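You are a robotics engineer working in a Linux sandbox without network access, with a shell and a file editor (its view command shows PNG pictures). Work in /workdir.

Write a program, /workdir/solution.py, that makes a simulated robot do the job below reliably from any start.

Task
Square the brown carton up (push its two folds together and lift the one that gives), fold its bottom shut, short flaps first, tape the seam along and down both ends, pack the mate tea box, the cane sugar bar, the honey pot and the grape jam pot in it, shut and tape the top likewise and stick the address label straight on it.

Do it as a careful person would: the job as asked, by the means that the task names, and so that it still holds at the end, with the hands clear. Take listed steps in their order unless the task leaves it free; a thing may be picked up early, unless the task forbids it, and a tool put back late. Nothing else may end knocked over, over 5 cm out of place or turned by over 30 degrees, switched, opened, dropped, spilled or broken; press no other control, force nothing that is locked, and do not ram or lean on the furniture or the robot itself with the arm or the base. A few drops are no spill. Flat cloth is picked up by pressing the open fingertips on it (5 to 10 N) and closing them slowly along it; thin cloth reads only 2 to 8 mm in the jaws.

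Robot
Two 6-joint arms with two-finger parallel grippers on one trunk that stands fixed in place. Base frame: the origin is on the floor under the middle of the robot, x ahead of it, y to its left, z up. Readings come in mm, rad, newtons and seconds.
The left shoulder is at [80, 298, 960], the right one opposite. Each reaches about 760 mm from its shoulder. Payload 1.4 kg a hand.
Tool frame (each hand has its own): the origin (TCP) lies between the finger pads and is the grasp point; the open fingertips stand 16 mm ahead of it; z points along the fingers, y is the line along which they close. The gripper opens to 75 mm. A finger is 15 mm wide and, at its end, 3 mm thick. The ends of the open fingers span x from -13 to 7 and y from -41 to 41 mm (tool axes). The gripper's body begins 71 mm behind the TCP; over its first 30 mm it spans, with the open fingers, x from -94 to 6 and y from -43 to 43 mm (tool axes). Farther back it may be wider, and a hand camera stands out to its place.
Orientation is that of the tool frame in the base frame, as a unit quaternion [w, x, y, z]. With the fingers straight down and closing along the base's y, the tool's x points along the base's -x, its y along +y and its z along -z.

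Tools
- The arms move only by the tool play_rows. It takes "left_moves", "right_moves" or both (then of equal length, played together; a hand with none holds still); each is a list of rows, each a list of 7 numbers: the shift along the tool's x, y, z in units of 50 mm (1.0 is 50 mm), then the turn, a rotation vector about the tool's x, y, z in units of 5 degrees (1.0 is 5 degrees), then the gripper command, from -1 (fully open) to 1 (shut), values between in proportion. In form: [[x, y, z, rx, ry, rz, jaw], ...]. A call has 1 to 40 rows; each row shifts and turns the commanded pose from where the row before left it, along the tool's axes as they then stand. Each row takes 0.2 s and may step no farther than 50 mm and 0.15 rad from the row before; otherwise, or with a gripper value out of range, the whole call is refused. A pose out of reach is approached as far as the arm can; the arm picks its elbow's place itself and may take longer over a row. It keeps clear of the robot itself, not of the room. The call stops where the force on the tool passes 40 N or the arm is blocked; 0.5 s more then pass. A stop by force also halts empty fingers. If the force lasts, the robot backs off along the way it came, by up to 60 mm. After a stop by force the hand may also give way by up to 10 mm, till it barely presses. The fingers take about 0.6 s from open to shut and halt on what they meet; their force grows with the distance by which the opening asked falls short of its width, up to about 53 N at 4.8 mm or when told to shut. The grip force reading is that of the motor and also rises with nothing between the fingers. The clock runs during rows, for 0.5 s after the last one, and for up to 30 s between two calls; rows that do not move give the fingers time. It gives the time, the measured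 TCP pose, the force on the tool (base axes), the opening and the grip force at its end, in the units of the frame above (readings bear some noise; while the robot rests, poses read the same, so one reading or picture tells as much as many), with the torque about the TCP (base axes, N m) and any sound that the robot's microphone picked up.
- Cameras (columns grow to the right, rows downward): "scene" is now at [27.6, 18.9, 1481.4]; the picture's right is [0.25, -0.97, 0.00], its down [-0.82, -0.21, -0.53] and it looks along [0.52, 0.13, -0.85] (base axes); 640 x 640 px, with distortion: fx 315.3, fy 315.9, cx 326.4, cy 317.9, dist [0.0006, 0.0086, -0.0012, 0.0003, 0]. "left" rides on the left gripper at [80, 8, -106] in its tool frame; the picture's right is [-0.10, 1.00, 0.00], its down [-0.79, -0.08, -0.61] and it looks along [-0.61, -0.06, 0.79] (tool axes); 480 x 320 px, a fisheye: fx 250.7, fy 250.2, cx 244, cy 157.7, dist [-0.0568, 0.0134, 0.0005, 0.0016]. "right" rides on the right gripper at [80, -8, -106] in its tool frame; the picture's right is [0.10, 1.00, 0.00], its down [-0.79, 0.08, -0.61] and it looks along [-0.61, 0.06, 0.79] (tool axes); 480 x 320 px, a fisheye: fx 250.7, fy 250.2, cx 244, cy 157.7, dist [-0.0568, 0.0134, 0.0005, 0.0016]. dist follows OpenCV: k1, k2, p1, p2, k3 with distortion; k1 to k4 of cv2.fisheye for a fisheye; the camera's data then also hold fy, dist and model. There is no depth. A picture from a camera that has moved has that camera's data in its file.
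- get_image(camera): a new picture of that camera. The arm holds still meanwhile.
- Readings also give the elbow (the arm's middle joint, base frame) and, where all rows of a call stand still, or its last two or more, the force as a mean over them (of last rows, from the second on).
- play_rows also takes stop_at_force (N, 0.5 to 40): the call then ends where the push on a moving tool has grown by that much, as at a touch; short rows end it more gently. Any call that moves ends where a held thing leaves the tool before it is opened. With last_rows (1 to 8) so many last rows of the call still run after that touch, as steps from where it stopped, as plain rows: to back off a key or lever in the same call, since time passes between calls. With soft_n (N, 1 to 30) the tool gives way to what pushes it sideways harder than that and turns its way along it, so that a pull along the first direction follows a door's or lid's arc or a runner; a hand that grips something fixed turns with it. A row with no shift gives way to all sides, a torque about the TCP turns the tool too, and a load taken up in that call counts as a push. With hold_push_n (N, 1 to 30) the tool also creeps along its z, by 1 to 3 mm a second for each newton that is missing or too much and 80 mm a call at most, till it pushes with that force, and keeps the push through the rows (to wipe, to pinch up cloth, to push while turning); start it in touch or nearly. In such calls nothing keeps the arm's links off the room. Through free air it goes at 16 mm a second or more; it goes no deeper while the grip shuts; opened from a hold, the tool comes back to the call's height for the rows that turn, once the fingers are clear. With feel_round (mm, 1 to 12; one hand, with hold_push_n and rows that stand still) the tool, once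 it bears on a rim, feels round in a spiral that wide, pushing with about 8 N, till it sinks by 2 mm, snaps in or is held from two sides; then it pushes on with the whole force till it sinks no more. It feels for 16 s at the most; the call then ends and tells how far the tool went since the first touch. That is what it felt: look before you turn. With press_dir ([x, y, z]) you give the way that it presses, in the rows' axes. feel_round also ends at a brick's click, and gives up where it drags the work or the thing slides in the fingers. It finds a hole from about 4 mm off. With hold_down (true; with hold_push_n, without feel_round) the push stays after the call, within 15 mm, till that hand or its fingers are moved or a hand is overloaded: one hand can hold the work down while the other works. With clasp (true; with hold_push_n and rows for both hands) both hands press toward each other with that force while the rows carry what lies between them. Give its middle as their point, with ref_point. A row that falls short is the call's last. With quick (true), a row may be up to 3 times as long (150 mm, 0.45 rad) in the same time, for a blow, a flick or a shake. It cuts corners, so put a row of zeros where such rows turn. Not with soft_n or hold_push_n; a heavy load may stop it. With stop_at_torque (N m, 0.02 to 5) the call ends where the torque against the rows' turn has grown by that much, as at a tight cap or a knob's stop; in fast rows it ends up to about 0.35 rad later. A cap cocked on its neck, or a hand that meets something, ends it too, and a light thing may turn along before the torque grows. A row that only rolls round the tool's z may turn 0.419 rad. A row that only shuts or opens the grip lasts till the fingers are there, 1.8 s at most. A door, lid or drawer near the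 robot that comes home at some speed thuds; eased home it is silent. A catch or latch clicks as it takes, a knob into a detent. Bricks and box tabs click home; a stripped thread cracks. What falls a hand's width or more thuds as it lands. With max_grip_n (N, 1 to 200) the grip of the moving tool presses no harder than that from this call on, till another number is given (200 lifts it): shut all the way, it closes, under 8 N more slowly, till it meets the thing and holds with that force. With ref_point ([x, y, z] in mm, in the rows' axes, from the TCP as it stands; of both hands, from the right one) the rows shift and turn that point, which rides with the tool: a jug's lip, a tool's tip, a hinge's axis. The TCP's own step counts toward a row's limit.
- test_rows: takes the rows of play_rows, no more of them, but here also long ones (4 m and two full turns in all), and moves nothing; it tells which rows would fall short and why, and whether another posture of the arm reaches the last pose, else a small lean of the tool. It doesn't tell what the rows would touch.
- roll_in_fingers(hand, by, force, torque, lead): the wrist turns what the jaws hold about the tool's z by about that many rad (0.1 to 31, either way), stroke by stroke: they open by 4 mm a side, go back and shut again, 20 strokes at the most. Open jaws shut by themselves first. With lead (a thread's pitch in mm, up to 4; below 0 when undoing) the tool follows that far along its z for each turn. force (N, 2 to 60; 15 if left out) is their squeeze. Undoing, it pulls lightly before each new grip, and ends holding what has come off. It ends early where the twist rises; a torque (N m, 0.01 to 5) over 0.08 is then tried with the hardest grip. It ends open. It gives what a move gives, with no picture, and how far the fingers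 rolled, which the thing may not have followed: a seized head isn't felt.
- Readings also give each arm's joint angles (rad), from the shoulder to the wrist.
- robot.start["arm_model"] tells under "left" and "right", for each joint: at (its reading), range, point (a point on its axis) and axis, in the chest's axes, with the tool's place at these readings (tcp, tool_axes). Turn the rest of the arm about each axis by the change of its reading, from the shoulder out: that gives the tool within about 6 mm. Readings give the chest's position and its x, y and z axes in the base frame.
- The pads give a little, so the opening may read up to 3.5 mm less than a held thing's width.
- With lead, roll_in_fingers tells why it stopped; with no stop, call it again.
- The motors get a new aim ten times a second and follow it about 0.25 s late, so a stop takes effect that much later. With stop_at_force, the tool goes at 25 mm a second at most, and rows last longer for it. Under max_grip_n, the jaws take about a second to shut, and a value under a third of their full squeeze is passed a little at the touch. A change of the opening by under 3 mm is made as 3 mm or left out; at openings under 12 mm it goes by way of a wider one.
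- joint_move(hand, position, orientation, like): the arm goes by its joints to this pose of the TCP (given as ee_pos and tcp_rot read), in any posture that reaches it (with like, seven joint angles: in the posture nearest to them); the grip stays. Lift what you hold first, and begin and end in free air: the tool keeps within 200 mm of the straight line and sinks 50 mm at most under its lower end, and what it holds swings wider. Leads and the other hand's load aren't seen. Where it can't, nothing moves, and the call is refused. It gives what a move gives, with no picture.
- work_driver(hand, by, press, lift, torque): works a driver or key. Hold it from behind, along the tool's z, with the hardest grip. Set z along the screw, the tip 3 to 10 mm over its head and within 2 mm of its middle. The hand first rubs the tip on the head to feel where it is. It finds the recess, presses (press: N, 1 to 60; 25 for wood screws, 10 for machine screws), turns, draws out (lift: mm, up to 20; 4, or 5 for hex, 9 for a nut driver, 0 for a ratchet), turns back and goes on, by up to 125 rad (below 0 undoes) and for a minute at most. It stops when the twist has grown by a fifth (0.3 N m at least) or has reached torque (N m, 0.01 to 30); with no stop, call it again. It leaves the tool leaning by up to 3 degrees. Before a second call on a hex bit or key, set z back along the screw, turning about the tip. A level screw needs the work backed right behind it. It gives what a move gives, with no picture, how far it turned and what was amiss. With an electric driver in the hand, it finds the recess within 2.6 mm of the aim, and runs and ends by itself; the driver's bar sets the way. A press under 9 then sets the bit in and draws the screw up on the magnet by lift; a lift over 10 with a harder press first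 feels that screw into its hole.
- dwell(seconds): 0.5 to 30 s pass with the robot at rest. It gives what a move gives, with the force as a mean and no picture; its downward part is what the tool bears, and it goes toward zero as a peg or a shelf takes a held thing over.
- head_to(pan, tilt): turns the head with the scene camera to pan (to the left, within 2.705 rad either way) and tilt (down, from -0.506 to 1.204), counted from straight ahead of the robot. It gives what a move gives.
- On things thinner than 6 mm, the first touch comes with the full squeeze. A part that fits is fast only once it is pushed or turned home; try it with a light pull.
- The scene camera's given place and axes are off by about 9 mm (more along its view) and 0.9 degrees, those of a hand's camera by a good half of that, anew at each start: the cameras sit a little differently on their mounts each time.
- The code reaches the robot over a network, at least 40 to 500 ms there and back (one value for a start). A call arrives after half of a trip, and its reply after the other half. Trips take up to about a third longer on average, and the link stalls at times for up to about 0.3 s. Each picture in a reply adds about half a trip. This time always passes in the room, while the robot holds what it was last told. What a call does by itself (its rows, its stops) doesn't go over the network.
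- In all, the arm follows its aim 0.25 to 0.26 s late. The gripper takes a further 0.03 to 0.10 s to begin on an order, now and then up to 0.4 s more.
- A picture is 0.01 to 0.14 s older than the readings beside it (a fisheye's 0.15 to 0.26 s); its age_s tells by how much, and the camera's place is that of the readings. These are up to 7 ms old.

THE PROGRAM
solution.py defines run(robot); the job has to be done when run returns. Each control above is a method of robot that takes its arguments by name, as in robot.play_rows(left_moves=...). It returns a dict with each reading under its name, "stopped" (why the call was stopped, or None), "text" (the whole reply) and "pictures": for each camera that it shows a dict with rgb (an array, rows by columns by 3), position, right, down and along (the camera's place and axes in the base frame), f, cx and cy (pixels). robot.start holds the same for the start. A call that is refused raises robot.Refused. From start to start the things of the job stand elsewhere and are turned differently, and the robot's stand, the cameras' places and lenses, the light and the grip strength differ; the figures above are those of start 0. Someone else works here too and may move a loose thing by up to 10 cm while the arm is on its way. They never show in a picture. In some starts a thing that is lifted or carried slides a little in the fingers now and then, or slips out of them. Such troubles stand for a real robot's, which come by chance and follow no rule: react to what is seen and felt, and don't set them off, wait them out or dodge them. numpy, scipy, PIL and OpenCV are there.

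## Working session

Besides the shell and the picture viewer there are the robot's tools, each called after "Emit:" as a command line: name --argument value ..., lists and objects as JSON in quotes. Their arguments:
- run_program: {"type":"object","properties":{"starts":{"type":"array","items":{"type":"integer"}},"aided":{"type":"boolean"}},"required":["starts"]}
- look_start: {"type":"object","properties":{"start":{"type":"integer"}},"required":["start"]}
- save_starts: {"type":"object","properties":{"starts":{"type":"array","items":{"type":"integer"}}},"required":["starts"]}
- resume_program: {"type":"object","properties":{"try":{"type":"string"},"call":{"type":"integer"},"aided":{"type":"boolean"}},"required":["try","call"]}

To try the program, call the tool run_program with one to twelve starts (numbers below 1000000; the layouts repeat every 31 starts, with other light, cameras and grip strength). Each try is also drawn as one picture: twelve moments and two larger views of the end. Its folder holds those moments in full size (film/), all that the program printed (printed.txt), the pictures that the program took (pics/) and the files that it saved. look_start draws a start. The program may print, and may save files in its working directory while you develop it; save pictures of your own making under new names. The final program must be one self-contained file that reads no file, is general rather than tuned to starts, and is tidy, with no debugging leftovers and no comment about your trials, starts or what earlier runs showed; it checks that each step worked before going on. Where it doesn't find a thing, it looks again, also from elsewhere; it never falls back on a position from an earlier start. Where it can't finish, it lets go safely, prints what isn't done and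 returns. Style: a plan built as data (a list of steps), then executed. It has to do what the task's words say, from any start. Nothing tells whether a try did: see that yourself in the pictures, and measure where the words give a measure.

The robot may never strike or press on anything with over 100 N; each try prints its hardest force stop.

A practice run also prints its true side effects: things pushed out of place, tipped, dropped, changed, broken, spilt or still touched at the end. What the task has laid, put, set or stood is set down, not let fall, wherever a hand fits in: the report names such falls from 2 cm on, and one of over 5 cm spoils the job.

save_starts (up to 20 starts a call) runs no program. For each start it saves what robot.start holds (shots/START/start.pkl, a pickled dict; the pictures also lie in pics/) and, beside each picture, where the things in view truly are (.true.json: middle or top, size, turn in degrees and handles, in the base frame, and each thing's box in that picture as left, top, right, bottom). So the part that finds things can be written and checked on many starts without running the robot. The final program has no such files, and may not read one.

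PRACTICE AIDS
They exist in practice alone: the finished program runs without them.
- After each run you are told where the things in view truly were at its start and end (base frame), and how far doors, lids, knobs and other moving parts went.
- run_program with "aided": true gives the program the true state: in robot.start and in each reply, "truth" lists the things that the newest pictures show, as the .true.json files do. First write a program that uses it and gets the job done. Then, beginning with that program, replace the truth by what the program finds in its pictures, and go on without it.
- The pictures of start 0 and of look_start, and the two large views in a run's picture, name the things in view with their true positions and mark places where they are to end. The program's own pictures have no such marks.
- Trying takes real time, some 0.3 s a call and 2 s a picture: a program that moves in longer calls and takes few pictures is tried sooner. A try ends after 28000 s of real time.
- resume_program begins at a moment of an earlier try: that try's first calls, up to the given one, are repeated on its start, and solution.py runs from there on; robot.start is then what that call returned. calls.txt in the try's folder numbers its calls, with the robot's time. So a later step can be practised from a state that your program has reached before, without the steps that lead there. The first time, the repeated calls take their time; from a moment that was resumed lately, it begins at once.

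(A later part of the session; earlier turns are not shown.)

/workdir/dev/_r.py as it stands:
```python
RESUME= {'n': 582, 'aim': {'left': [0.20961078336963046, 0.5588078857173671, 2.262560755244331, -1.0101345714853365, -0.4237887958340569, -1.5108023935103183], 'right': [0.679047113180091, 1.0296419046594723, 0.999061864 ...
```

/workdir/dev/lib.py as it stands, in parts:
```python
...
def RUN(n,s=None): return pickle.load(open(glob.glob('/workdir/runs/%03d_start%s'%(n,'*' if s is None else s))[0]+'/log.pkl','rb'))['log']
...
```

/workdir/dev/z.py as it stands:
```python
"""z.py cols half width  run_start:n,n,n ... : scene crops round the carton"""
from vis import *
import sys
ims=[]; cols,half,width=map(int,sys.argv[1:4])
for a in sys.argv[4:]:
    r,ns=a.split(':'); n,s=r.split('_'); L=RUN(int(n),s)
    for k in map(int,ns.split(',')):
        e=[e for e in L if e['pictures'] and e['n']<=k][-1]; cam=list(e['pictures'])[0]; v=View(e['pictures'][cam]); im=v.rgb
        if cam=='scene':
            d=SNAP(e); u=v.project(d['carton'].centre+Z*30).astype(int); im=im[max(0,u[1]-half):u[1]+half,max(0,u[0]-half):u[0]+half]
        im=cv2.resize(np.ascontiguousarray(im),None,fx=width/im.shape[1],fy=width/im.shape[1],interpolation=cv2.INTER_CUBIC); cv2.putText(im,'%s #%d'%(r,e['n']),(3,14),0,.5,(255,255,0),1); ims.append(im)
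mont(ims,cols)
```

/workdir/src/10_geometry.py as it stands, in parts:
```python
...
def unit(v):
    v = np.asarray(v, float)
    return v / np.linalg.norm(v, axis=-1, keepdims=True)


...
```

```bash
cd /workdir; ls; for s in 5 10 1; do d=$(ls -d */096_start$s 2>/dev/null | head -1); echo "--- $d"; tail -32 $d/out.txt | cut -c1-190; done
```

```text
__pycache__
bak_src_1
dev
pics
runs
shots
solution.py
src
start0
v
--- runs/096_start5
#243 roll (-35, 66, 52) [-40.   3.  66.] [-1. -1. -4.] snap
#244 MOVED red tape gun [ 378.   28. 1073.] -> [ 329.   52. 1065.] 91 since 243
#244 roll (-70, 66, 44) [-75.   1.  65.] [-0.  0. -5.] 
#247 MOVED red tape gun [ 327.   54. 1065.] -> [ 291.   72. 1056.] 91 since 246
#247 roll (-100, 65, 38) [-104.   -0.   64.] [-1. -0. -4.] 
#248 beside C[446 -24 866] yaw -27 up [ 0  0 57] corner 90 U[90 90 90 90] L[ 0  1 -1  3] l[463  28 915] F[ -1  -2 -12] r[ 263  107 1072] F[-1  0 -4] 
#249 MOVED red tape gun [ 291.   72. 1056.] -> [ 266.   88. 1048.] 91 since 248
#249 roll (-118, 66, 35) [-128.    3.   60.] [-0. -0.  0.] 
#250 MOVED red tape gun [ 266.   88. 1048.] -> [ 255.   96. 1051.] 92 since 249
#250 roll (-132, 60, 35) [-140.    8.   64.] [-1. -1.  1.] 
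#251 MOVED red tape gun [ 255.   96. 1051.] -> [ 263.   87. 1025.] 91 since 250
#251 roll (-124, 38, 35) [-128.    0.   38.] [ 1.  1. -1.] 
#252 roll (-128, 38, 35) [-124.   -4.   37.] [ 3. -0. -0.] 
#253 roll (-124, 28, 35) [-122.   -3.   31.] [ 7.  2. -2.] 
#254 MOVED red tape gun [ 263.   86. 1016.] -> [ 263.   86. 1006.] 91 since 253
#254 roll (-122, 17, 35) [-122.   -1.   20.] [ 7.  1. -2.] 
#255 MOVED red tape gun [ 263.   86. 1006.] -> [263.  87. 995.] 91 since 254
#255 roll (-122, 6, 35) [-123.   -1.    9.] [ 7.  2. -2.] 
#256 down C[446 -25 866] yaw -27 up [ 0  0 57] corner 90 U[90 90 90 90] L[ 0  1 -1  3] l[460  28 915] F[ -6   2 -13] r[ 238  120 1009] F[ 7 -2 -1] 
#257 MOVED red tape gun [263.  87. 995.] -> [ 278.   79. 1000.] 91 since 256
#257 roll (-123, 6, 43) [-122.   -1.    5.] [ 6.  0. -1.] 
#258 MOVED red tape gun [ 278.   79. 1000.] -> [ 291.   72. 1006.] 91 since 257
#258 roll (-122, 6, 49) [-122.   -1.    4.] [ 7.  1. -2.] 
#259 MOVED red tape gun [ 291.   72. 1006.] -> [ 302.   66. 1013.] 92 since 258
#259 roll (-122, 6, 55) [-123.    0.    7.] [ 7.  1. -3.] 
#260 MOVED red tape gun [ 302.   66. 1013.] -> [ 315.   60. 1018.] 92 since 259
#260 roll (-123, 6, 61) [-125.    2.    9.] [ 7.  2. -3.] 
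#261 MOVED red tape gun [ 315.   60. 1018.] -> [ 326.   56. 1022.] 92 since 260
#261 roll (-125, 6, 67) [-126.    4.   11.] [ 6.  1. -2.] 
#262 MOVED red tape gun [ 326.   56. 1022.] -> [ 339.   51. 1027.] 93 since 261
#262 roll (-126, 6, 73) [-127.    9.   16.] [ 6. -0. -1.] 
CRASH Trouble('the tape was not cut') [('dev_run', 2232), ('main', 2255), ('do', 2224), ('tape', 1947)]
--- runs/096_start10
#199 MOVED red tape gun [ 588.  -90. 1070.] -> [ 577.  -83. 1089.] 92 since 198
#199 roll (114, 70, 83) [112.   6.  76.] [-1. -1. -1.] 
#200 MOVED red tape gun [ 577.  -83. 1089.] -> [ 554.  -66. 1092.] 93 since 199
#200 roll (98, 64, 80) [91. 11. 77.] [-0. -1. -2.] 
#201 roll (96, 62, 80) [93. 11. 75.] [ 0. -1. -4.] 
#202 roll (94, 75, 80) [83.  4. 73.] [-1. -2. -6.] 
#203 MOVED red tape gun [ 548.  -66. 1090.] -> [ 536.  -62. 1089.] 91 since 202
#203 roll (75, 73, 80) [71.  1. 73.] [-1. -0. -6.] snap
#204 MOVED red tape gun [ 536.  -62. 1089.] -> [ 517.  -51. 1089.] 91 since 203
#204 roll (52, 73, 80) [50.  1. 73.] [-1. -0. -6.] 
#205 MOVED red tape gun [ 517.  -51. 1089.] -> [ 497.  -41. 1089.] 91 since 204
#205 roll (30, 73, 80) [28. -1. 74.] [-1.  0. -7.] 
#209 left off C[445 -23 866] yaw -28 up [ 0  0 57] corner 90 U[89 89 86 52] L[0 0 0 1] r[ 482  -16 1121] F[-1  0 -5] 
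#210 MOVED red tape gun [ 493.  -40. 1084.] -> [ 432.   -2. 1080.] 90 since 209
#210 roll (0, 74, 65) [-14.  -1.  64.] [-0. -1. -4.] 
#211 MOVED red tape gun [ 432.   -2. 1080.] -> [ 376.   31. 1073.] 91 since 210
#211 roll (-35, 64, 52) [-41.   3.  63.] [-0. -0. -5.] 
#212 MOVED red tape gun [ 376.   31. 1073.] -> [ 329.   55. 1065.] 91 since 211
#212 roll (-70, 63, 44) [-75.   1.  62.] [-0. -0. -4.] 
#214 MOVED red tape gun [ 329.   55. 1065.] -> [ 323.   60. 1065.] 91 since 213
#215 MOVED red tape gun [ 323.   60. 1065.] -> [ 290.   77. 1056.] 91 since 214
#215 roll (-100, 62, 38) [-105.    2.   62.] [-0.  1. -5.] 
#216 beside C[446 -23 866] yaw -28 up [ 0  0 57] corner 90 U[90 90 90 50] L[0 0 0 1] l[484  20 913] F[ -2  -1 -13] r[ 263  112 1071] F[-1  1 -4] 
#217 MOVED red tape gun [ 290.   77. 1056.] -> [ 266.   91. 1046.] 90 since 216
#217 roll (-118, 64, 35) [-128.    2.   57.] [-0. -0.  1.] 
#218 MOVED red tape gun [ 266.   91. 1046.] -> [ 254.   99. 1048.] 91 since 217
#218 roll (-132, 58, 35) [-141.    6.   59.] [-0. -0.  1.] 
#219 MOVED red tape gun [ 254.   99. 1048.] -> [ 264.   92. 1025.] 91 since 218
#219 roll (-124, 38, 35) [-127.    1.   37.] [ 0.  0. -1.] 
#220 MOVED red tape gun [ 264.   92. 1025.] -> [258.  89. 994.] 85 since 219
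#220 STOP stopped in row 5 (left hand): the arm was blocked (hand on something outside); the commanded pose is now the measured one
CRASH Trouble('an arm was stopped on its way') [('do', 2224), ('tape', 1940), ('roll', 1893), ('play', 460)]
--- runs/096_start1
#168 bridge C[451  -9 866] yaw -63 up [ 0  0 57] corner 88 U[121 111   1  -2] L[0 0 0 2] l[477 111 971] F[ 2 -1 -1] r[408  39 901] F[-1  0 -2] 
#170 42 C[450 -10 866] yaw -63 up [ 0  0 57] corner 88 U[121 111  41  -2] L[0 0 0 2] l[445  93 955] F[ 3 -1 -7] r[407  39 900] F[-1  0 -2] 
#173 50 C[451  -9 866] yaw -63 up [ 0  0 57] corner 87 U[89 85 49 -2] L[0 0 1 2] l[441  91 949] F[ 2  0 -5] r[ 395   33 1012] F[0 0 0] 
#178 68 C[457  -8 866] yaw -62 up [ 0  0 57] corner 90 U[90 90 67 90] L[0 0 1 1] l[435  90 934] F[-4  2  0] r[439 -11 923] F[-2 -1 -6] 
#186 LOOK 0.98 C[457  -6 868] yaw -62 up [ 0  0 57] corner 90 U[86 87 36 51] L[0 0 0 0] ERR [-1  3  1] -0 0 [-1  0  0 -1]
== #186 fold_long_flaps done t=379 cpu 7
#189 on C[458  -9 866] yaw -62 up [ 0  0 57] corner 90 U[87 87 35 52] L[0 0 2 1] r[497  15 958] F[1 0 0] 
#191 pinched C[458  -8 867] yaw -61 up [ 0  0 57] corner 90 U[87 87 36 52] L[0 0 1 1] r[498  16 958] F[1 0 0] 
#195 carried C[454  16 872] yaw -26 up [-2 -3 57] corner 90 U[87 87 34 52] L[0 0 1 1] r[471  53 968] F[ 0 -1  0] 
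#197 down C[451   8 866] yaw -25 up [ 0  0 57] corner 90 U[87 87 36 52] L[0 0 1 1] r[469  50 959] F[ 0  0 -1] 
#202 LOOK 0.97 C[452   9 868] yaw -26 up [ 0  0 57] corner 89 U[89 85 35 51] L[0 0 0 0] ERR [0 1 1] -1 -1 [ 3 -2  0  0]
== #202 turn_for_taping done t=406 cpu 6
locate gun [ 521.7 -500.3   38.2] 0.54 [ 1.8  5.2 -2.8]
gun 21.8 [ 0.4  0.8 -1.4]
#208 MOVED red tape gun [ 504. -530.  769.] -> [ 503. -530.  831.] 0 since 207
== #208 ready_gun done t=419 cpu 0
#209 MOVED red tape gun [ 503. -530.  831.] -> [ 214. -431. 1024.] 26 since 208
#214 held C[441 -18 866] yaw -19 up [ 0  0 57] corner 89 U[87 93 35 53] L[ 0  0 -2  1] l[381  60 919] F[  3  -3 -15] 
#215 MOVED red tape gun [ 214. -431. 1024.] -> [ 626.  -76. 1120.] 90 since 214
#216 MOVED red tape gun [ 626.  -76. 1120.] -> [ 632.  -75. 1025.] 91 since 215
#217 MOVED red tape gun [ 632.  -75. 1025.] -> [ 600.  -64. 1014.] 90 since 216
#217 roll (122, 6, 86) [122.  -1.   5.] [-0.  0.  0.] 
#218 roll (122, 6, 86) [120.   0.   4.] [-3. -0.  0.] 
#219 roll (120, 6, 86) [116.   0.   4.] [-6. -1. -0.] 
#220 MOVED red tape gun [ 599.  -63. 1014.] -> [ 594.  -61. 1025.] 90 since 219
#220 roll (116, 19, 86) [110.  -0.  16.] [-6. -1.  1.] 
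#221 MOVED red tape gun [ 594.  -61. 1025.] -> [ 592.  -61. 1038.] 90 since 220
#221 roll (110, 32, 86) [109.  -2.  29.] [-6. -0.  1.] 
#222 MOVED red tape gun [ 592.  -61. 1038.] -> [ 592.  -61. 1049.] 90 since 221
#222 roll (109, 44, 86) [108.  -2.  40.] [-6.  0.  1.] 
#223 up C[427 -25 867] yaw -26 up [ 0  0 57] corner 88 U[87 92 34 53] L[ 0  0 -2  1] l[388  57 919] F[  6  -5 -13] r[ 578  -36 1090] F[-10   0  -1] 
CRASH Trouble('the tape did not take hold') [('dev_run', 2232), ('main', 2255), ('do', 2224), ('tape', 1917)]
```

```bash
cd /workdir; grep -v MOVED runs/096_start5/out.txt | sed -n '/ready_gun done/,/#244/p' | cut -c1-170; echo; grep -v MOVED runs/092_start9/out.txt | cut -c1-150 | head -50
```

```text
== #214 ready_gun done t=483 cpu 0
#220 held C[447 -23 866] yaw -27 up [ 0  0 57] corner 90 U[90 90 88 90] L[0 1 0 2] l[383  29 923] F[  2  -2 -15] 
#223 roll (122, 6, 86) [125.   2.   8.] [-0.  0. -0.] 
#224 roll (125, 6, 86) [123.   2.   9.] [-3. -0. -0.] 
#225 roll (123, 6, 86) [119.   1.   9.] [-6. -0. -1.] rip
#226 roll (119, 19, 86) [119.   0.  20.] [-6.  0.  0.] rip
#227 roll (119, 32, 86) [119.   0.  32.] [-6. -0.  1.] 
#228 roll (119, 44, 86) [118.   1.  45.] [-6. -0.  1.] rip
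#229 up C[447 -23 866] yaw -27 up [ 0  0 57] corner 90 U[90 90 88 90] L[0 1 0 2] l[385  29 923] F[  7  -5 -15] r[ 582  -68 1096] F[-10   0  -2] rip
#230 roll (118, 58, 86) [115.   1.  60.] [-2.  0. -1.] 
#231 roll (113, 70, 83) [101.   3.  70.] [ 0. -0. -0.] 
#232 roll (97, 64, 80) [86.  3. 68.] [ 0.  0. -2.] 
#233 roll (95, 62, 80) [87.  3. 65.] [ 0. -0. -3.] 
#234 roll (93, 65, 80) [84.  1. 64.] [-1. -0. -6.] 
#235 roll (75, 64, 80) [68.  0. 65.] [-1.  0. -6.] rip
#236 roll (52, 65, 80) [44.  1. 65.] [-1. -0. -6.] 
#237 roll (30, 65, 80) [22.  0. 66.] [-1.  0. -7.] 
#241 left off C[447 -24 866] yaw -27 up [ 0  0 57] corner 90 U[90 90 90 90] L[ 0  1 -1  3] r[ 483  -13 1117] F[-1  0 -6] 
#242 roll (0, 66, 65) [-7.  3. 66.] [-0. -0. -5.] 
#243 roll (-35, 66, 52) [-40.   3.  66.] [-1. -1. -4.] snap
#244 roll (-70, 66, 44) [-75.   1.  65.] [-0.  0. -5.] 

#443 short C[467 -18 793] yaw -65 up [ 0  0 57] corner 90 U[124 126  -2  -1] L[90 90 90 90] l[425  15 815] F[ 0  1 -5] r[462 -70 818] F[ 1  0 -4] 
#447 LOOK 0.96 C[464 -17 792] yaw -66 up [ 0  0 57] corner 90 U[70 69 -5  0] L[90 90 90 90] ERR [  4 -10   0] -10 -0 [-1 -3 -3  1]
== #447 fold_short_flaps done t=1067 cpu 9
#453 bridge C[467 -18 793] yaw -65 up [ 0  0 57] corner 90 U[114 103   1  -1] L[90 90 90 90] l[495 103 895] F[ 0 -1 -1] r[428  36 832] F[-1 -1 -2] 
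#455 42 C[472 -17 793] yaw -63 up [ 0  0 57] corner 90 U[113 105  42  -2] L[90 90 90 90] l[464  89 879] F[ 2 -2 -7] r[423  34 830] F[ 0  0 -2] 
#458 50 C[470 -18 793] yaw -64 up [ 0  0 57] corner 90 U[87 87 50 -2] L[90 90 90 90] l[459  86 872] F[ 1 -1 -6] r[410  28 939] F[1 0 0] 
#463 68 C[469 -18 792] yaw -65 up [ 0  0 57] corner 90 U[89 89 67 85] L[90 90 90 90] l[451  82 858] F[ 0  0 -2] r[453 -17 853] F[ 0 -1 -7] 
#471 LOOK 0.96 C[465 -17 792] yaw -65 up [ 0  0 57] corner 90 U[86 87 37 47] L[90 90 90 90] ERR [-3  2  0] -0 -0 [-1  0  0 -3]
== #471 fold_long_flaps done t=1155 cpu 10
#475 pinched C[468 -19 792] yaw -64 up [ 0  0 57] corner 90 U[87 87 37 50] L[90 90 90 90] r[506   4 885] F[ 1  0 -1] 
#477 c C[468 -19 792] yaw -64 up [ 0  0 57] corner 90 U[87 87 37 50] L[90 90 90 90] r[507   4 885] F[1 0 1] 
#479 c C[465 -11 792] yaw -53 up [ 0  0 57] corner 90 U[87 87 37 50] L[90 90 90 90] r[498  21 885] F[-1  0  2] 
#481 c C[460  -2 793] yaw -40 up [ 0  0 57] corner 90 U[87 87 37 50] L[90 90 90 90] r[485  36 885] F[-1  0  2] 
#483 c C[456   6 793] yaw -26 up [ 0  0 57] corner 90 U[87 87 37 50] L[90 90 90 90] r[472  49 886] F[0 0 1] 
#484 carried C[456   6 793] yaw -26 up [ 0  0 57] corner 90 U[87 87 37 50] L[90 90 90 90] r[472  49 886] F[0 0 1] 
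#486 down C[456   6 792] yaw -26 up [ 0  0 57] corner 90 U[87 87 37 50] L[90 90 90 90] r[471  49 885] F[ 0  0 -1] 
#491 LOOK 0.97 C[453   7 792] yaw -26 up [ 0  0 57] corner 90 U[75 76 35 48] L[90 90 90 90] ERR [-2  1  0] 0 -0 [-12 -11  -1  -2]
== #491 turn_for_taping done t=1203 cpu 18
gun 21.8 [ 0.7  1.  -0.8]
== #498 ready_gun done t=1221 cpu 0
#504 held C[454   3 792] yaw -24 up [ 0  0 57] corner 90 U[90 90 89 90] L[90 90 90 90] l[385  47 848] F[  2  -2 -15] 
#507 roll (122, -4, 86) [126.   2.  -3.] [-1. -0. -0.] 
#508 roll (126, -4, 86) [123.   3.  -3.] [-3. -1.  0.] 
#509 roll (123, -4, 86) [119.   3.  -3.] [-6. -1. -0.] rip
#510 roll (119, 12, 86) [119.   3.  12.] [-6. -2.  1.] snap, rip
#511 roll (119, 28, 86) [119.   3.  29.] [-6. -1.  1.] rip
#512 roll (119, 44, 86) [120.   3.  44.] [-6. -2.  1.] rip
#513 up C[454   2 792] yaw -24 up [ 0  0 57] corner 90 U[90 90 89 90] L[90 90 90 90] l[386  46 848] F[  8  -5 -15] r[ 587  -39 1020] F[-11  -1  -3] ri
#514 roll (120, 58, 86) [115.   2.  60.] [-2.  0. -1.] 
#515 roll (115, 70, 83) [101.   2.  68.] [ 0. -0. -0.] 
#516 roll (99, 64, 80) [89.  3. 67.] [-0.  0. -2.] 
#517 roll (97, 62, 80) [90.  4. 65.] [ 0. -0. -4.] rip
#518 roll (95, 65, 80) [86.  1. 64.] [-1. -1. -6.] 
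#519 roll (75, 64, 80) [71.  2. 64.] [-1. -1. -6.] rip
#520 roll (52, 64, 80) [47.  3. 64.] [-1. -1. -6.] rip
#521 roll (30, 64, 80) [24.  1. 65.] [-1. -0. -7.] rip
#525 left off C[454   2 792] yaw -24 up [ 0  0 57] corner 90 U[90 90 90 90] L[90 90 90 90] r[ 487    9 1041] F[ 0  0 -7] 
#526 roll (0, 65, 65) [-7.  5. 65.] [-1. -1. -5.] rip, rip
#527 roll (-35, 65, 52) [-40.   4.  65.] [-2. -3. -3.] rip, rip
#528 roll (-70, 65, 44) [-75.   3.  64.] [-1. -1. -4.] rip
#531 roll (-100, 64, 38) [-105.    2.   64.] [-1. -1. -4.] rip
#532 beside C[454   2 792] yaw -24 up [ 0  0 57] corner 90 U[90 90 90 90] L[90 90 90 90] l[464  53 841] F[  0  -2 -13] r[260 119 998] F[-1  0 -4] rip
#533 roll (-118, 66, 35) [-126.    1.   59.] [-1. -1.  1.] 
#534 roll (-132, 60, 35) [-141.    6.   60.] [-0. -1.  0.] 
#535 roll (-124, 38, 35) [-127.   -2.   37.] [ 1.  1. -1.] 
#536 roll (-127, 38, 35) [-122.   -7.   34.] [ 3. -0.  0.] rip
#537 roll (-122, 24, 35) [-120.   -6.   23.] [ 6.  1. -0.] 
#538 roll (-120, 10, 35) [-120.   -3.    8.] [ 6.  0. -1.] rip
#539 roll (-120, -4, 35) [-120.   -2.   -5.] [ 6. -0. -0.] snap, rip
#540 down C[454   2 792] yaw -24 up [ 0  0 57] corner 90 U[90 90 90 90] L[90 90 90 90] l[461  54 840] F[ -6   0 -13] r[236 130 919] F[ 6 -3  0] snap, 
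```

```bash
cd /workdir; ls runs/096_start5 runs/096_start5/film; tail -20 runs/096_start5/printed.txt; sed -n 223,245p runs/096_start5/calls.txt | cut -c1-200; cd dev; python3 - <<'E'
from lib import *
L=RUN(96,'5')
for e in L:
    if 228<=e['n']<=249:
        T=e['T']; g=T['red tape gun']
        if e['n']==235: print({k:v for k,v in g.items()}); print([t['name'] for t in e['truth']])
        print(e['n'],e['name'],round(e['reply']['time_s'],1),np.round(g['centre']),g.get('yaw'),g.get('tilt'),e['reply'].get('heard'),np.round(e['reply']['right_ft_force']),e['reply']['right_gripper_width'])
E
```

```text
runs/096_start5:
calls.txt
film
film.png
log.pkl
out.txt
pics
printed.txt
solution.py

runs/096_start5/film:
00_0s.png
01_51s.png
02_107s.png
03_141s.png
04_182s.png
05_252s.png
06_358s.png
07_393s.png
08_447s.png
09_469s.png
10_517s.png
11_585s.png
CRASH
223 508.3 s play_rows
224 510.4 s play_rows
225 512.7 s play_rows
226 514.3 s play_rows
227 515.6 s play_rows
228 516.8 s play_rows
229 517.2 s get_image
230 520.6 s play_rows
231 522.4 s play_rows
232 524.5 s play_rows
233 525.7 s play_rows
234 527.7 s play_rows
235 529.2 s play_rows
236 530.9 s play_rows
237 532.5 s play_rows
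238 534.4 s play_rows
239 536.9 s play_rows
240 540.2 s play_rows
241 540.5 s get_image
242 545.0 s play_rows
243 548.2 s play_rows
244 550.8 s play_rows
245 556.1 s play_rows
228 play_rows 516.8 [ 594.  -94. 1056.] -3.0 93 rip [ 5. -3. -6.] 21.6
229 get_image 516.8 [ 594.  -94. 1056.] -3.0 93 rip [ 5. -3. -6.] 21.6
230 play_rows 520.6 [ 589.  -91. 1071.] 2.0 93 None [-4. -3. -6.] 21.6
231 play_rows 522.4 [ 573.  -79. 1081.] -7.0 92 None [ 3. -0. -3.] 21.6
232 play_rows 524.5 [ 553.  -68. 1081.] -11.0 93 None [ 2.  0. -2.] 21.6
233 play_rows 525.7 [ 552.  -67. 1079.] -12.0 93 None [-1. -0. -1.] 21.6
234 play_rows 527.7 [ 551.  -67. 1079.] -14.0 92 None [ 1. -1.  1.] 21.6
{'name': 'red tape gun', 'centre': [535.0, -61.0, 1079.0], 'size': [307.0, 125.0, 58.0], 'yaw': -15.0, 'tilt': 92, 'foot_top_z': [916.0, 1242.0], 'handles': [[504.0, -49.0, 1168.0]], 'n': 235}
['brown carton', 'mate tea box', 'cane sugar bar', 'honey pot', 'grape jam pot', 'address label', 'brown carton left bottom flap', 'red tape gun', 'brown carton left wall', 'brown carton back bottom flap', 'brown carton front bottom flap', 'brown carton back wall', 'brown carton left top flap', 'brown carton right bottom flap', 'brown carton back top flap', 'brown carton front top flap']
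235 play_rows 529.2 [ 535.  -61. 1079.] -15.0 92 rip [ 2. -0.  3.] 21.6
236 play_rows 530.9 [ 515.  -48. 1079.] -13.0 92 None [3. 0. 4.] 21.6
237 play_rows 532.5 [ 495.  -38. 1079.] -14.0 92 None [ 2. -0.  2.] 21.6
238 play_rows 534.4 [ 496.  -38. 1079.] -14.0 92 None [ 2. -1.  2.] 21.6
239 play_rows 536.9 [ 495.  -38. 1079.] -14.0 92 None [1. 1. 2.] 21.6
240 play_rows 540.2 [ 495.  -38. 1079.] -14.0 92 None [ 2. -1.  2.] 21.6
241 get_image 540.2 [ 495.  -38. 1079.] -14.0 92 None [ 2. -1.  2.] 21.6
242 play_rows 545.0 [ 437.   -4. 1080.] -22.0 92 None [1. 1. 1.] 21.6
243 play_rows 548.2 [ 378.   28. 1073.] -25.0 92 snap [1. 0. 0.] 21.6
244 play_rows 550.8 [ 329.   52. 1065.] -25.0 91 None [ 0. -2. -0.] 21.6
245 play_rows 556.1 [ 329.   52. 1065.] -25.0 91 None [ 1. -0.  1.] 21.6
246 play_rows 559.1 [ 327.   54. 1065.] -25.0 91 None [-1.  1.  2.] 21.6
247 play_rows 561.3 [ 291.   72. 1056.] -26.0 91 None [ 0. -1.  2.] 21.6
248 get_image 561.3 [ 291.   72. 1056.] -26.0 91 None [ 0. -1.  2.] 21.6
249 play_rows 564.6 [ 266.   88. 1048.] -25.0 91 None [ 0.  0. -5.] 21.6
```

```bash
cd /workdir/dev; python3 z.py 3 75 330 96_5:220,229,241,248,256 92_9:525
```

```text
(660, 990, 3)
```

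View /workdir/v/a.png

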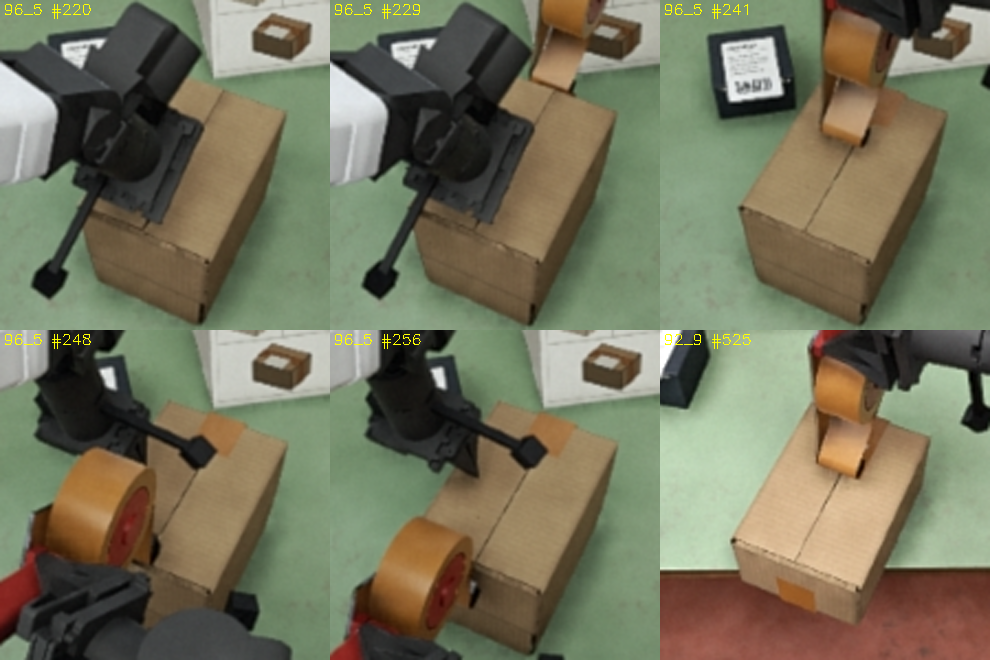

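```bash
cd /workdir; grep -v MOVED runs/096_start10/out.txt | sed -n '/ready_gun done/,/#204/p' | cut -c1-150; grep -l "roll (" runs/*/out.txt | tr '\n' ' '; cd dev; python3 - <<'E'
from lib import *
for run,s,a,b in ((96,'5',231,244),(92,'9',515,531)):
  L=RUN(run,s)
  for e in L:
    if a<=e['n']<=b and e['name']=='play_rows':
        T=e['T']; g=T['red tape gun']; c=T['brown carton']
        ax=unit(np.subtract(g['centre'],g['handles'][0]))
        print(e['n'],np.round(g['centre']),g['handles'][0],g['foot_top_z'],g.get('yaw'),g.get('tilt'),c.get('foot_top_z'),e['reply'].get('heard'),np.round(e['reply']['right_ft_force']),np.round(e['reply']['right_torque'],2))
E
```

```text
== #182 ready_gun done t=395 cpu 0
#188 held C[446 -25 866] yaw -28 up [ 0  0 57] corner 90 U[89 89 80 59] L[ 0  0 -2  4] l[386  33 925] F[  2  -3 -16] 
#191 roll (122, 6, 86) [126.   3.   7.] [-0. -0. -1.] 
#192 roll (126, 6, 86) [123.   3.   8.] [-3. -1. -0.] 
#193 roll (123, 6, 86) [119.   3.   7.] [-6. -1. -1.] rip
#194 roll (119, 19, 86) [119.   2.  18.] [-6. -1.  1.] rip
#195 roll (119, 32, 86) [119.   2.  32.] [-6. -1.  1.] 
#196 roll (119, 44, 86) [119.   2.  43.] [-6. -1.  1.] rip
#197 up C[446 -25 866] yaw -28 up [ 0  0 57] corner 90 U[89 89 80 59] L[ 0  0 -2  4] l[389  34 926] F[  7  -6 -15] r[ 580  -71 1093] F[-10   0  -2] ri
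#198 roll (119, 58, 86) [116.   5.  58.] [-2. -2. -0.] 
#199 roll (114, 70, 83) [112.   6.  76.] [-1. -1. -1.] 
#200 roll (98, 64, 80) [91. 11. 77.] [-0. -1. -2.] 
#201 roll (96, 62, 80) [93. 11. 75.] [ 0. -1. -4.] 
#202 roll (94, 75, 80) [83.  4. 73.] [-1. -2. -6.] 
#203 roll (75, 73, 80) [71.  1. 73.] [-1. -0. -6.] snap
#204 roll (52, 73, 80) [50.  1. 73.] [-1. -0. -6.] 
runs/071_start9/out.txt runs/072_start9/out.txt runs/075_start9/out.txt runs/092_start9/out.txt runs/096_start1/out.txt runs/096_start10/out.txt runs/096_start5/out.txt 231 [ 573.  -79. 1081.] [548.0, -70.0, 1172.0] [921.0, 1241.0] -7.0 92 [816.0, 917.0] None [ 3. -0. -3.] [0.1 0.1 0. ]
232 [ 553.  -68. 1081.] [523.0, -57.0, 1170.0] [918.0, 1243.0] -11.0 93 [816.0, 917.0] None [ 2.  0. -2.] [ 0.   0.2 -0. ]
233 [ 552.  -67. 1079.] [521.0, -56.0, 1168.0] [916.0, 1242.0] -12.0 93 [816.0, 917.0] None [-1. -0. -1.] [0.  0.2 0. ]
234 [ 551.  -67. 1079.] [520.0, -56.0, 1168.0] [916.0, 1241.0] -14.0 92 [816.0, 917.0] None [ 1. -1.  1.] [-0.  0. -0.]
235 [ 535.  -61. 1079.] [504.0, -49.0, 1168.0] [916.0, 1242.0] -15.0 92 [816.0, 917.0] rip [ 2. -0.  3.] [-0.1  0.1  0. ]
236 [ 515.  -48. 1079.] [484.0, -37.0, 1168.0] [916.0, 1241.0] -13.0 92 [816.0, 917.0] None [3. 0. 4.] [-0.1  0.1  0. ]
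237 [ 495.  -38. 1079.] [464.0, -26.0, 1168.0] [916.0, 1242.0] -14.0 92 [816.0, 917.0] None [ 2. -0.  2.] [-0.1  0.   0.1]
238 [ 496.  -38. 1079.] [465.0, -26.0, 1168.0] [916.0, 1242.0] -14.0 92 [816.0, 917.0] None [ 2. -1.  2.] [-0.1  0.1  0. ]
239 [ 495.  -38. 1079.] [465.0, -26.0, 1168.0] [916.0, 1242.0] -14.0 92 [816.0, 917.0] None [1. 1. 2.] [-0.1  0.   0. ]
240 [ 495.  -38. 1079.] [464.0, -26.0, 1168.0] [916.0, 1242.0] -14.0 92 [816.0, 917.0] None [ 2. -1.  2.] [-0.1  0.1  0. ]
242 [ 437.   -4. 1080.] [386.0, 19.0, 1158.0] [914.0, 1247.0] -22.0 92 [816.0, 917.0] None [1. 1. 1.] [ 0.  -0.1  0. ]
243 [ 378.   28. 1073.] [313.0, 59.0, 1135.0] [913.0, 1233.0] -25.0 92 [816.0, 917.0] snap [1. 0. 0.] [-0.2 -0.2  0.1]
244 [ 329.   52. 1065.] [258.0, 86.0, 1117.0] [913.0, 1217.0] -25.0 91 [816.0, 917.0] None [ 0. -2. -0.] [-0.1 -0.1  0.1]
515 [ 581.  -54. 1003.] [557.0, -44.0, 1095.0] [845.0, 1162.0] -19.0 90 [742.0, 843.0] None [-0. -0. -6.] [0.1 0.1 0.1]
516 [ 561.  -44. 1005.] [532.0, -32.0, 1095.0] [844.0, 1167.0] -19.0 91 [742.0, 843.0] None [-2.  0. -3.] [ 0.1  0.1 -0.1]
517 [ 561.  -44. 1004.] [531.0, -32.0, 1094.0] [842.0, 1167.0] -17.0 91 [742.0, 843.0] rip [ 2. -0. -0.] [ 0.   0.2 -0. ]
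518 [ 559.  -44. 1004.] [529.0, -31.0, 1094.0] [842.0, 1166.0] -21.0 91 [742.0, 843.0] None [-1. -1.  2.] [0. 0. 0.]
519 [ 544.  -36. 1005.] [513.0, -24.0, 1094.0] [842.0, 1167.0] -20.0 91 [742.0, 843.0] rip [ 3. -1.  3.] [-0.1 -0.1  0. ]
520 [ 522.  -26. 1005.] [491.0, -13.0, 1094.0] [842.0, 1167.0] -19.0 91 [742.0, 843.0] rip [2. 0. 3.] [-0.1  0.   0. ]
521 [ 502.  -17. 1004.] [471.0, -4.0, 1094.0] [842.0, 1167.0] -20.0 91 [742.0, 843.0] rip [2. 0. 2.] [-0.1  0.   0. ]
522 [ 502.  -17. 1004.] [472.0, -4.0, 1094.0] [842.0, 1167.0] -20.0 91 [742.0, 843.0] None [ 1. -0.  4.] [-0.1  0.1  0. ]
523 [ 502.  -17. 1004.] [471.0, -4.0, 1094.0] [842.0, 1167.0] -20.0 91 [742.0, 843.0] None [ 1. -0.  3.] [-0.1  0.   0. ]
524 [ 502.  -16. 1004.] [471.0, -4.0, 1094.0] [842.0, 1167.0] -20.0 91 [742.0, 843.0] None [ 1. -1.  3.] [-0.1  0.1  0. ]
526 [ 440.   16. 1006.] [390.0, 38.0, 1084.0] [840.0, 1172.0] -23.0 91 [742.0, 843.0] rip, rip [2. 1. 0.] [ 0.  -0.1  0. ]
527 [381.  44. 999.] [316.0, 73.0, 1063.0] [839.0, 1159.0] -24.0 91 [742.0, 843.0] rip, rip [1. 0. 3.] [-0.2 -0.1  0. ]
528 [332.  66. 992.] [260.0, 99.0, 1045.0] [839.0, 1144.0] -24.0 91 [742.0, 843.0] rip [1. 0. 1.] [-0.2 -0.3  0.1]
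529 [332.  66. 992.] [260.0, 99.0, 1045.0] [839.0, 1144.0] -24.0 91 [742.0, 843.0] None [1. 0. 1.] [-0.1 -0.3  0. ]
530 [329.  69. 992.] [257.0, 100.0, 1045.0] [839.0, 1144.0] -24.0 91 [742.0, 843.0] rip [-1.  0.  2.] [-0.3 -0.3 -0.1]
531 [292.  85. 984.] [215.0, 120.0, 1028.0] [839.0, 1128.0] -25.0 91 [742.0, 843.0] rip [ 1. -0.  2.] [-0.1 -0.3  0.1]
```

```bash
cd /workdir; sed -n '/^def fit_carton/,$p' src/50_vision.py; sed -n '/^def refine/,/^class\|^def [a-z]/p' src/50_vision.py | head -40
```

```text
def fit_carton(view, expected):
    """The carton's place, corner and upper flaps in the scene picture, and how much of it looks like card."""
    upright, prone = np.abs(expected.axes[2, :0:-1]) > 0.7
    firm = max(expected.lower) > 80
    cover = np.nan_to_num(likeness(view.tones, "card") - likeness(view.tones, "table") - likeness(view.tones, "white") / 2)
    shades = view.tones * np.float32((3, 2, 1.5))

    def state(numbers):
        x, y, turn, corner, *upper = numbers
        height = TABLE + CARD / 2 + np.sin(corner * DEG) * WIDTH / 2 if prone else expected.centre[2]
        return expected.but(centre=vec(x, y, height), axes=rot_z(turn) @ expected.axes, corner=corner, upper=upper)

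    def best_shift(numbers):
        carton = state(numbers)
        mask = silhouette(view, carton.boxes())
        left, top, wide, high = cv2.boundingRect(mask)
        window = np.pad(cover, 45)[top:top + high + 90, left:left + wide + 90]
        _, score, _, at = cv2.minMaxLoc(cv2.matchTemplate(window, np.float32(mask[top:top + high, left:left + wide]), cv2.TM_CCORR))
        return score, np.r_[view.at_height(view.project(carton.centre) + at - 45, carton.centre[2])[:2], numbers[2:]]

    def evidence(numbers):
        boxes = state(numbers).boxes()
        edges = panel_edges(boxes)
        edges = edges[in_sight(view.position, edges[:, 0], boxes)]
        strength = steps_found(shades, *across(view, edges), 1)[1]
        return (np.minimum(strength, 0.45) - 0.22).sum() + (cover * silhouette(view, boxes)).sum() / 25

    def scan(numbers, index, values):
        return max((np.r_[numbers[:index], value, numbers[index + 1:]] for value in values), key=evidence)

    def visible(numbers):
        boxes = state(numbers).boxes()
        return in_sight(view.position, panel_edges(boxes)[:, 0], boxes)

    def settled(numbers, reaches):
        return refine(lambda numbers: [(view, shades, panel_edges(state(numbers).boxes()))], numbers,
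                      [8, 8, 5, 0.1 if firm else 5] + [8 if upright else 0.5] * 4, reaches, visible)[0]

    numbers = vec(*expected.centre[:2], 0, expected.corner, *expected.upper)
    corners = np.r_[2, 15:121:12] - numbers[3] if prone else np.arange(-30, 31, 10)
    for turns, corners in ((range(-40, 41, 8), corners), (range(-6, 7, 2), np.arange(-6, 7, 3))):
        corners = [90] if firm else numbers[3] + corners
        numbers = max((best_shift(np.r_[numbers[:2], numbers[2] + turn, max(2, corner), numbers[4:]])
                       for turn in turns for corner in corners), key=lambda option: option[0])[1]
    numbers = settled(numbers, (5, 3))
    for index in range(4, 8) if upright else ():
        numbers = scan(numbers, index, range(-16, 101, 4))
    carton = state(settled(numbers, (4, 3, 2)))
    carton.corner = max(2, carton.corner)
    mask = silhouette(view, carton.boxes()) > 0
    return carton, 1 - np.nanmean(likeness(view.tones[mask], "table") + likeness(view.tones[mask], "white")) * 4


def refine(model, start, spread, reaches, usable=None, first=None):
    """Fits numbers so that a model's edges lie on those in the pictures; also gives the trust in each point.

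    model(numbers) lists (view, image, edges); usable(numbers) may give a weight for each edge point."""
    numbers, spread = np.array(start if first is None else first, float), np.asarray(spread, float)
    for reach in reaches:
        found = []
        for view, image, edges in model(numbers):
            at, out = across(view, edges)
            offset, strength = steps_found(image, at, out, reach)
            found.append((at + out * offset[:, None], out, np.clip(strength * 4 - 0.6, 0, 1)))
        target, out, weight = map(np.concatenate, zip(*found))
        weight = weight * (usable(numbers) if usable else 1)

        def miss(trial):
            return ((np.vstack([view.project(edges[:, 0]) for view, _, edges in model(trial)]) - target) * out).sum(-1)

        now, change = miss(numbers), np.zeros(len(numbers))
        slope = np.column_stack([(miss(numbers + step) - now) * 50 for step in np.diag(spread / 50)])
        for _ in range(6):
            trust = weight / (1 + ((now + slope @ change) / (0.6 + reach / 4)) ** 2) ** 2
            change = -np.linalg.solve(slope.T * trust @ slope / 2 + np.eye(len(numbers)),
                                      slope.T * trust @ now / 2 + (numbers - start) / spread)
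        numbers = numbers + change * spread
    return numbers, trust


class Look:
```

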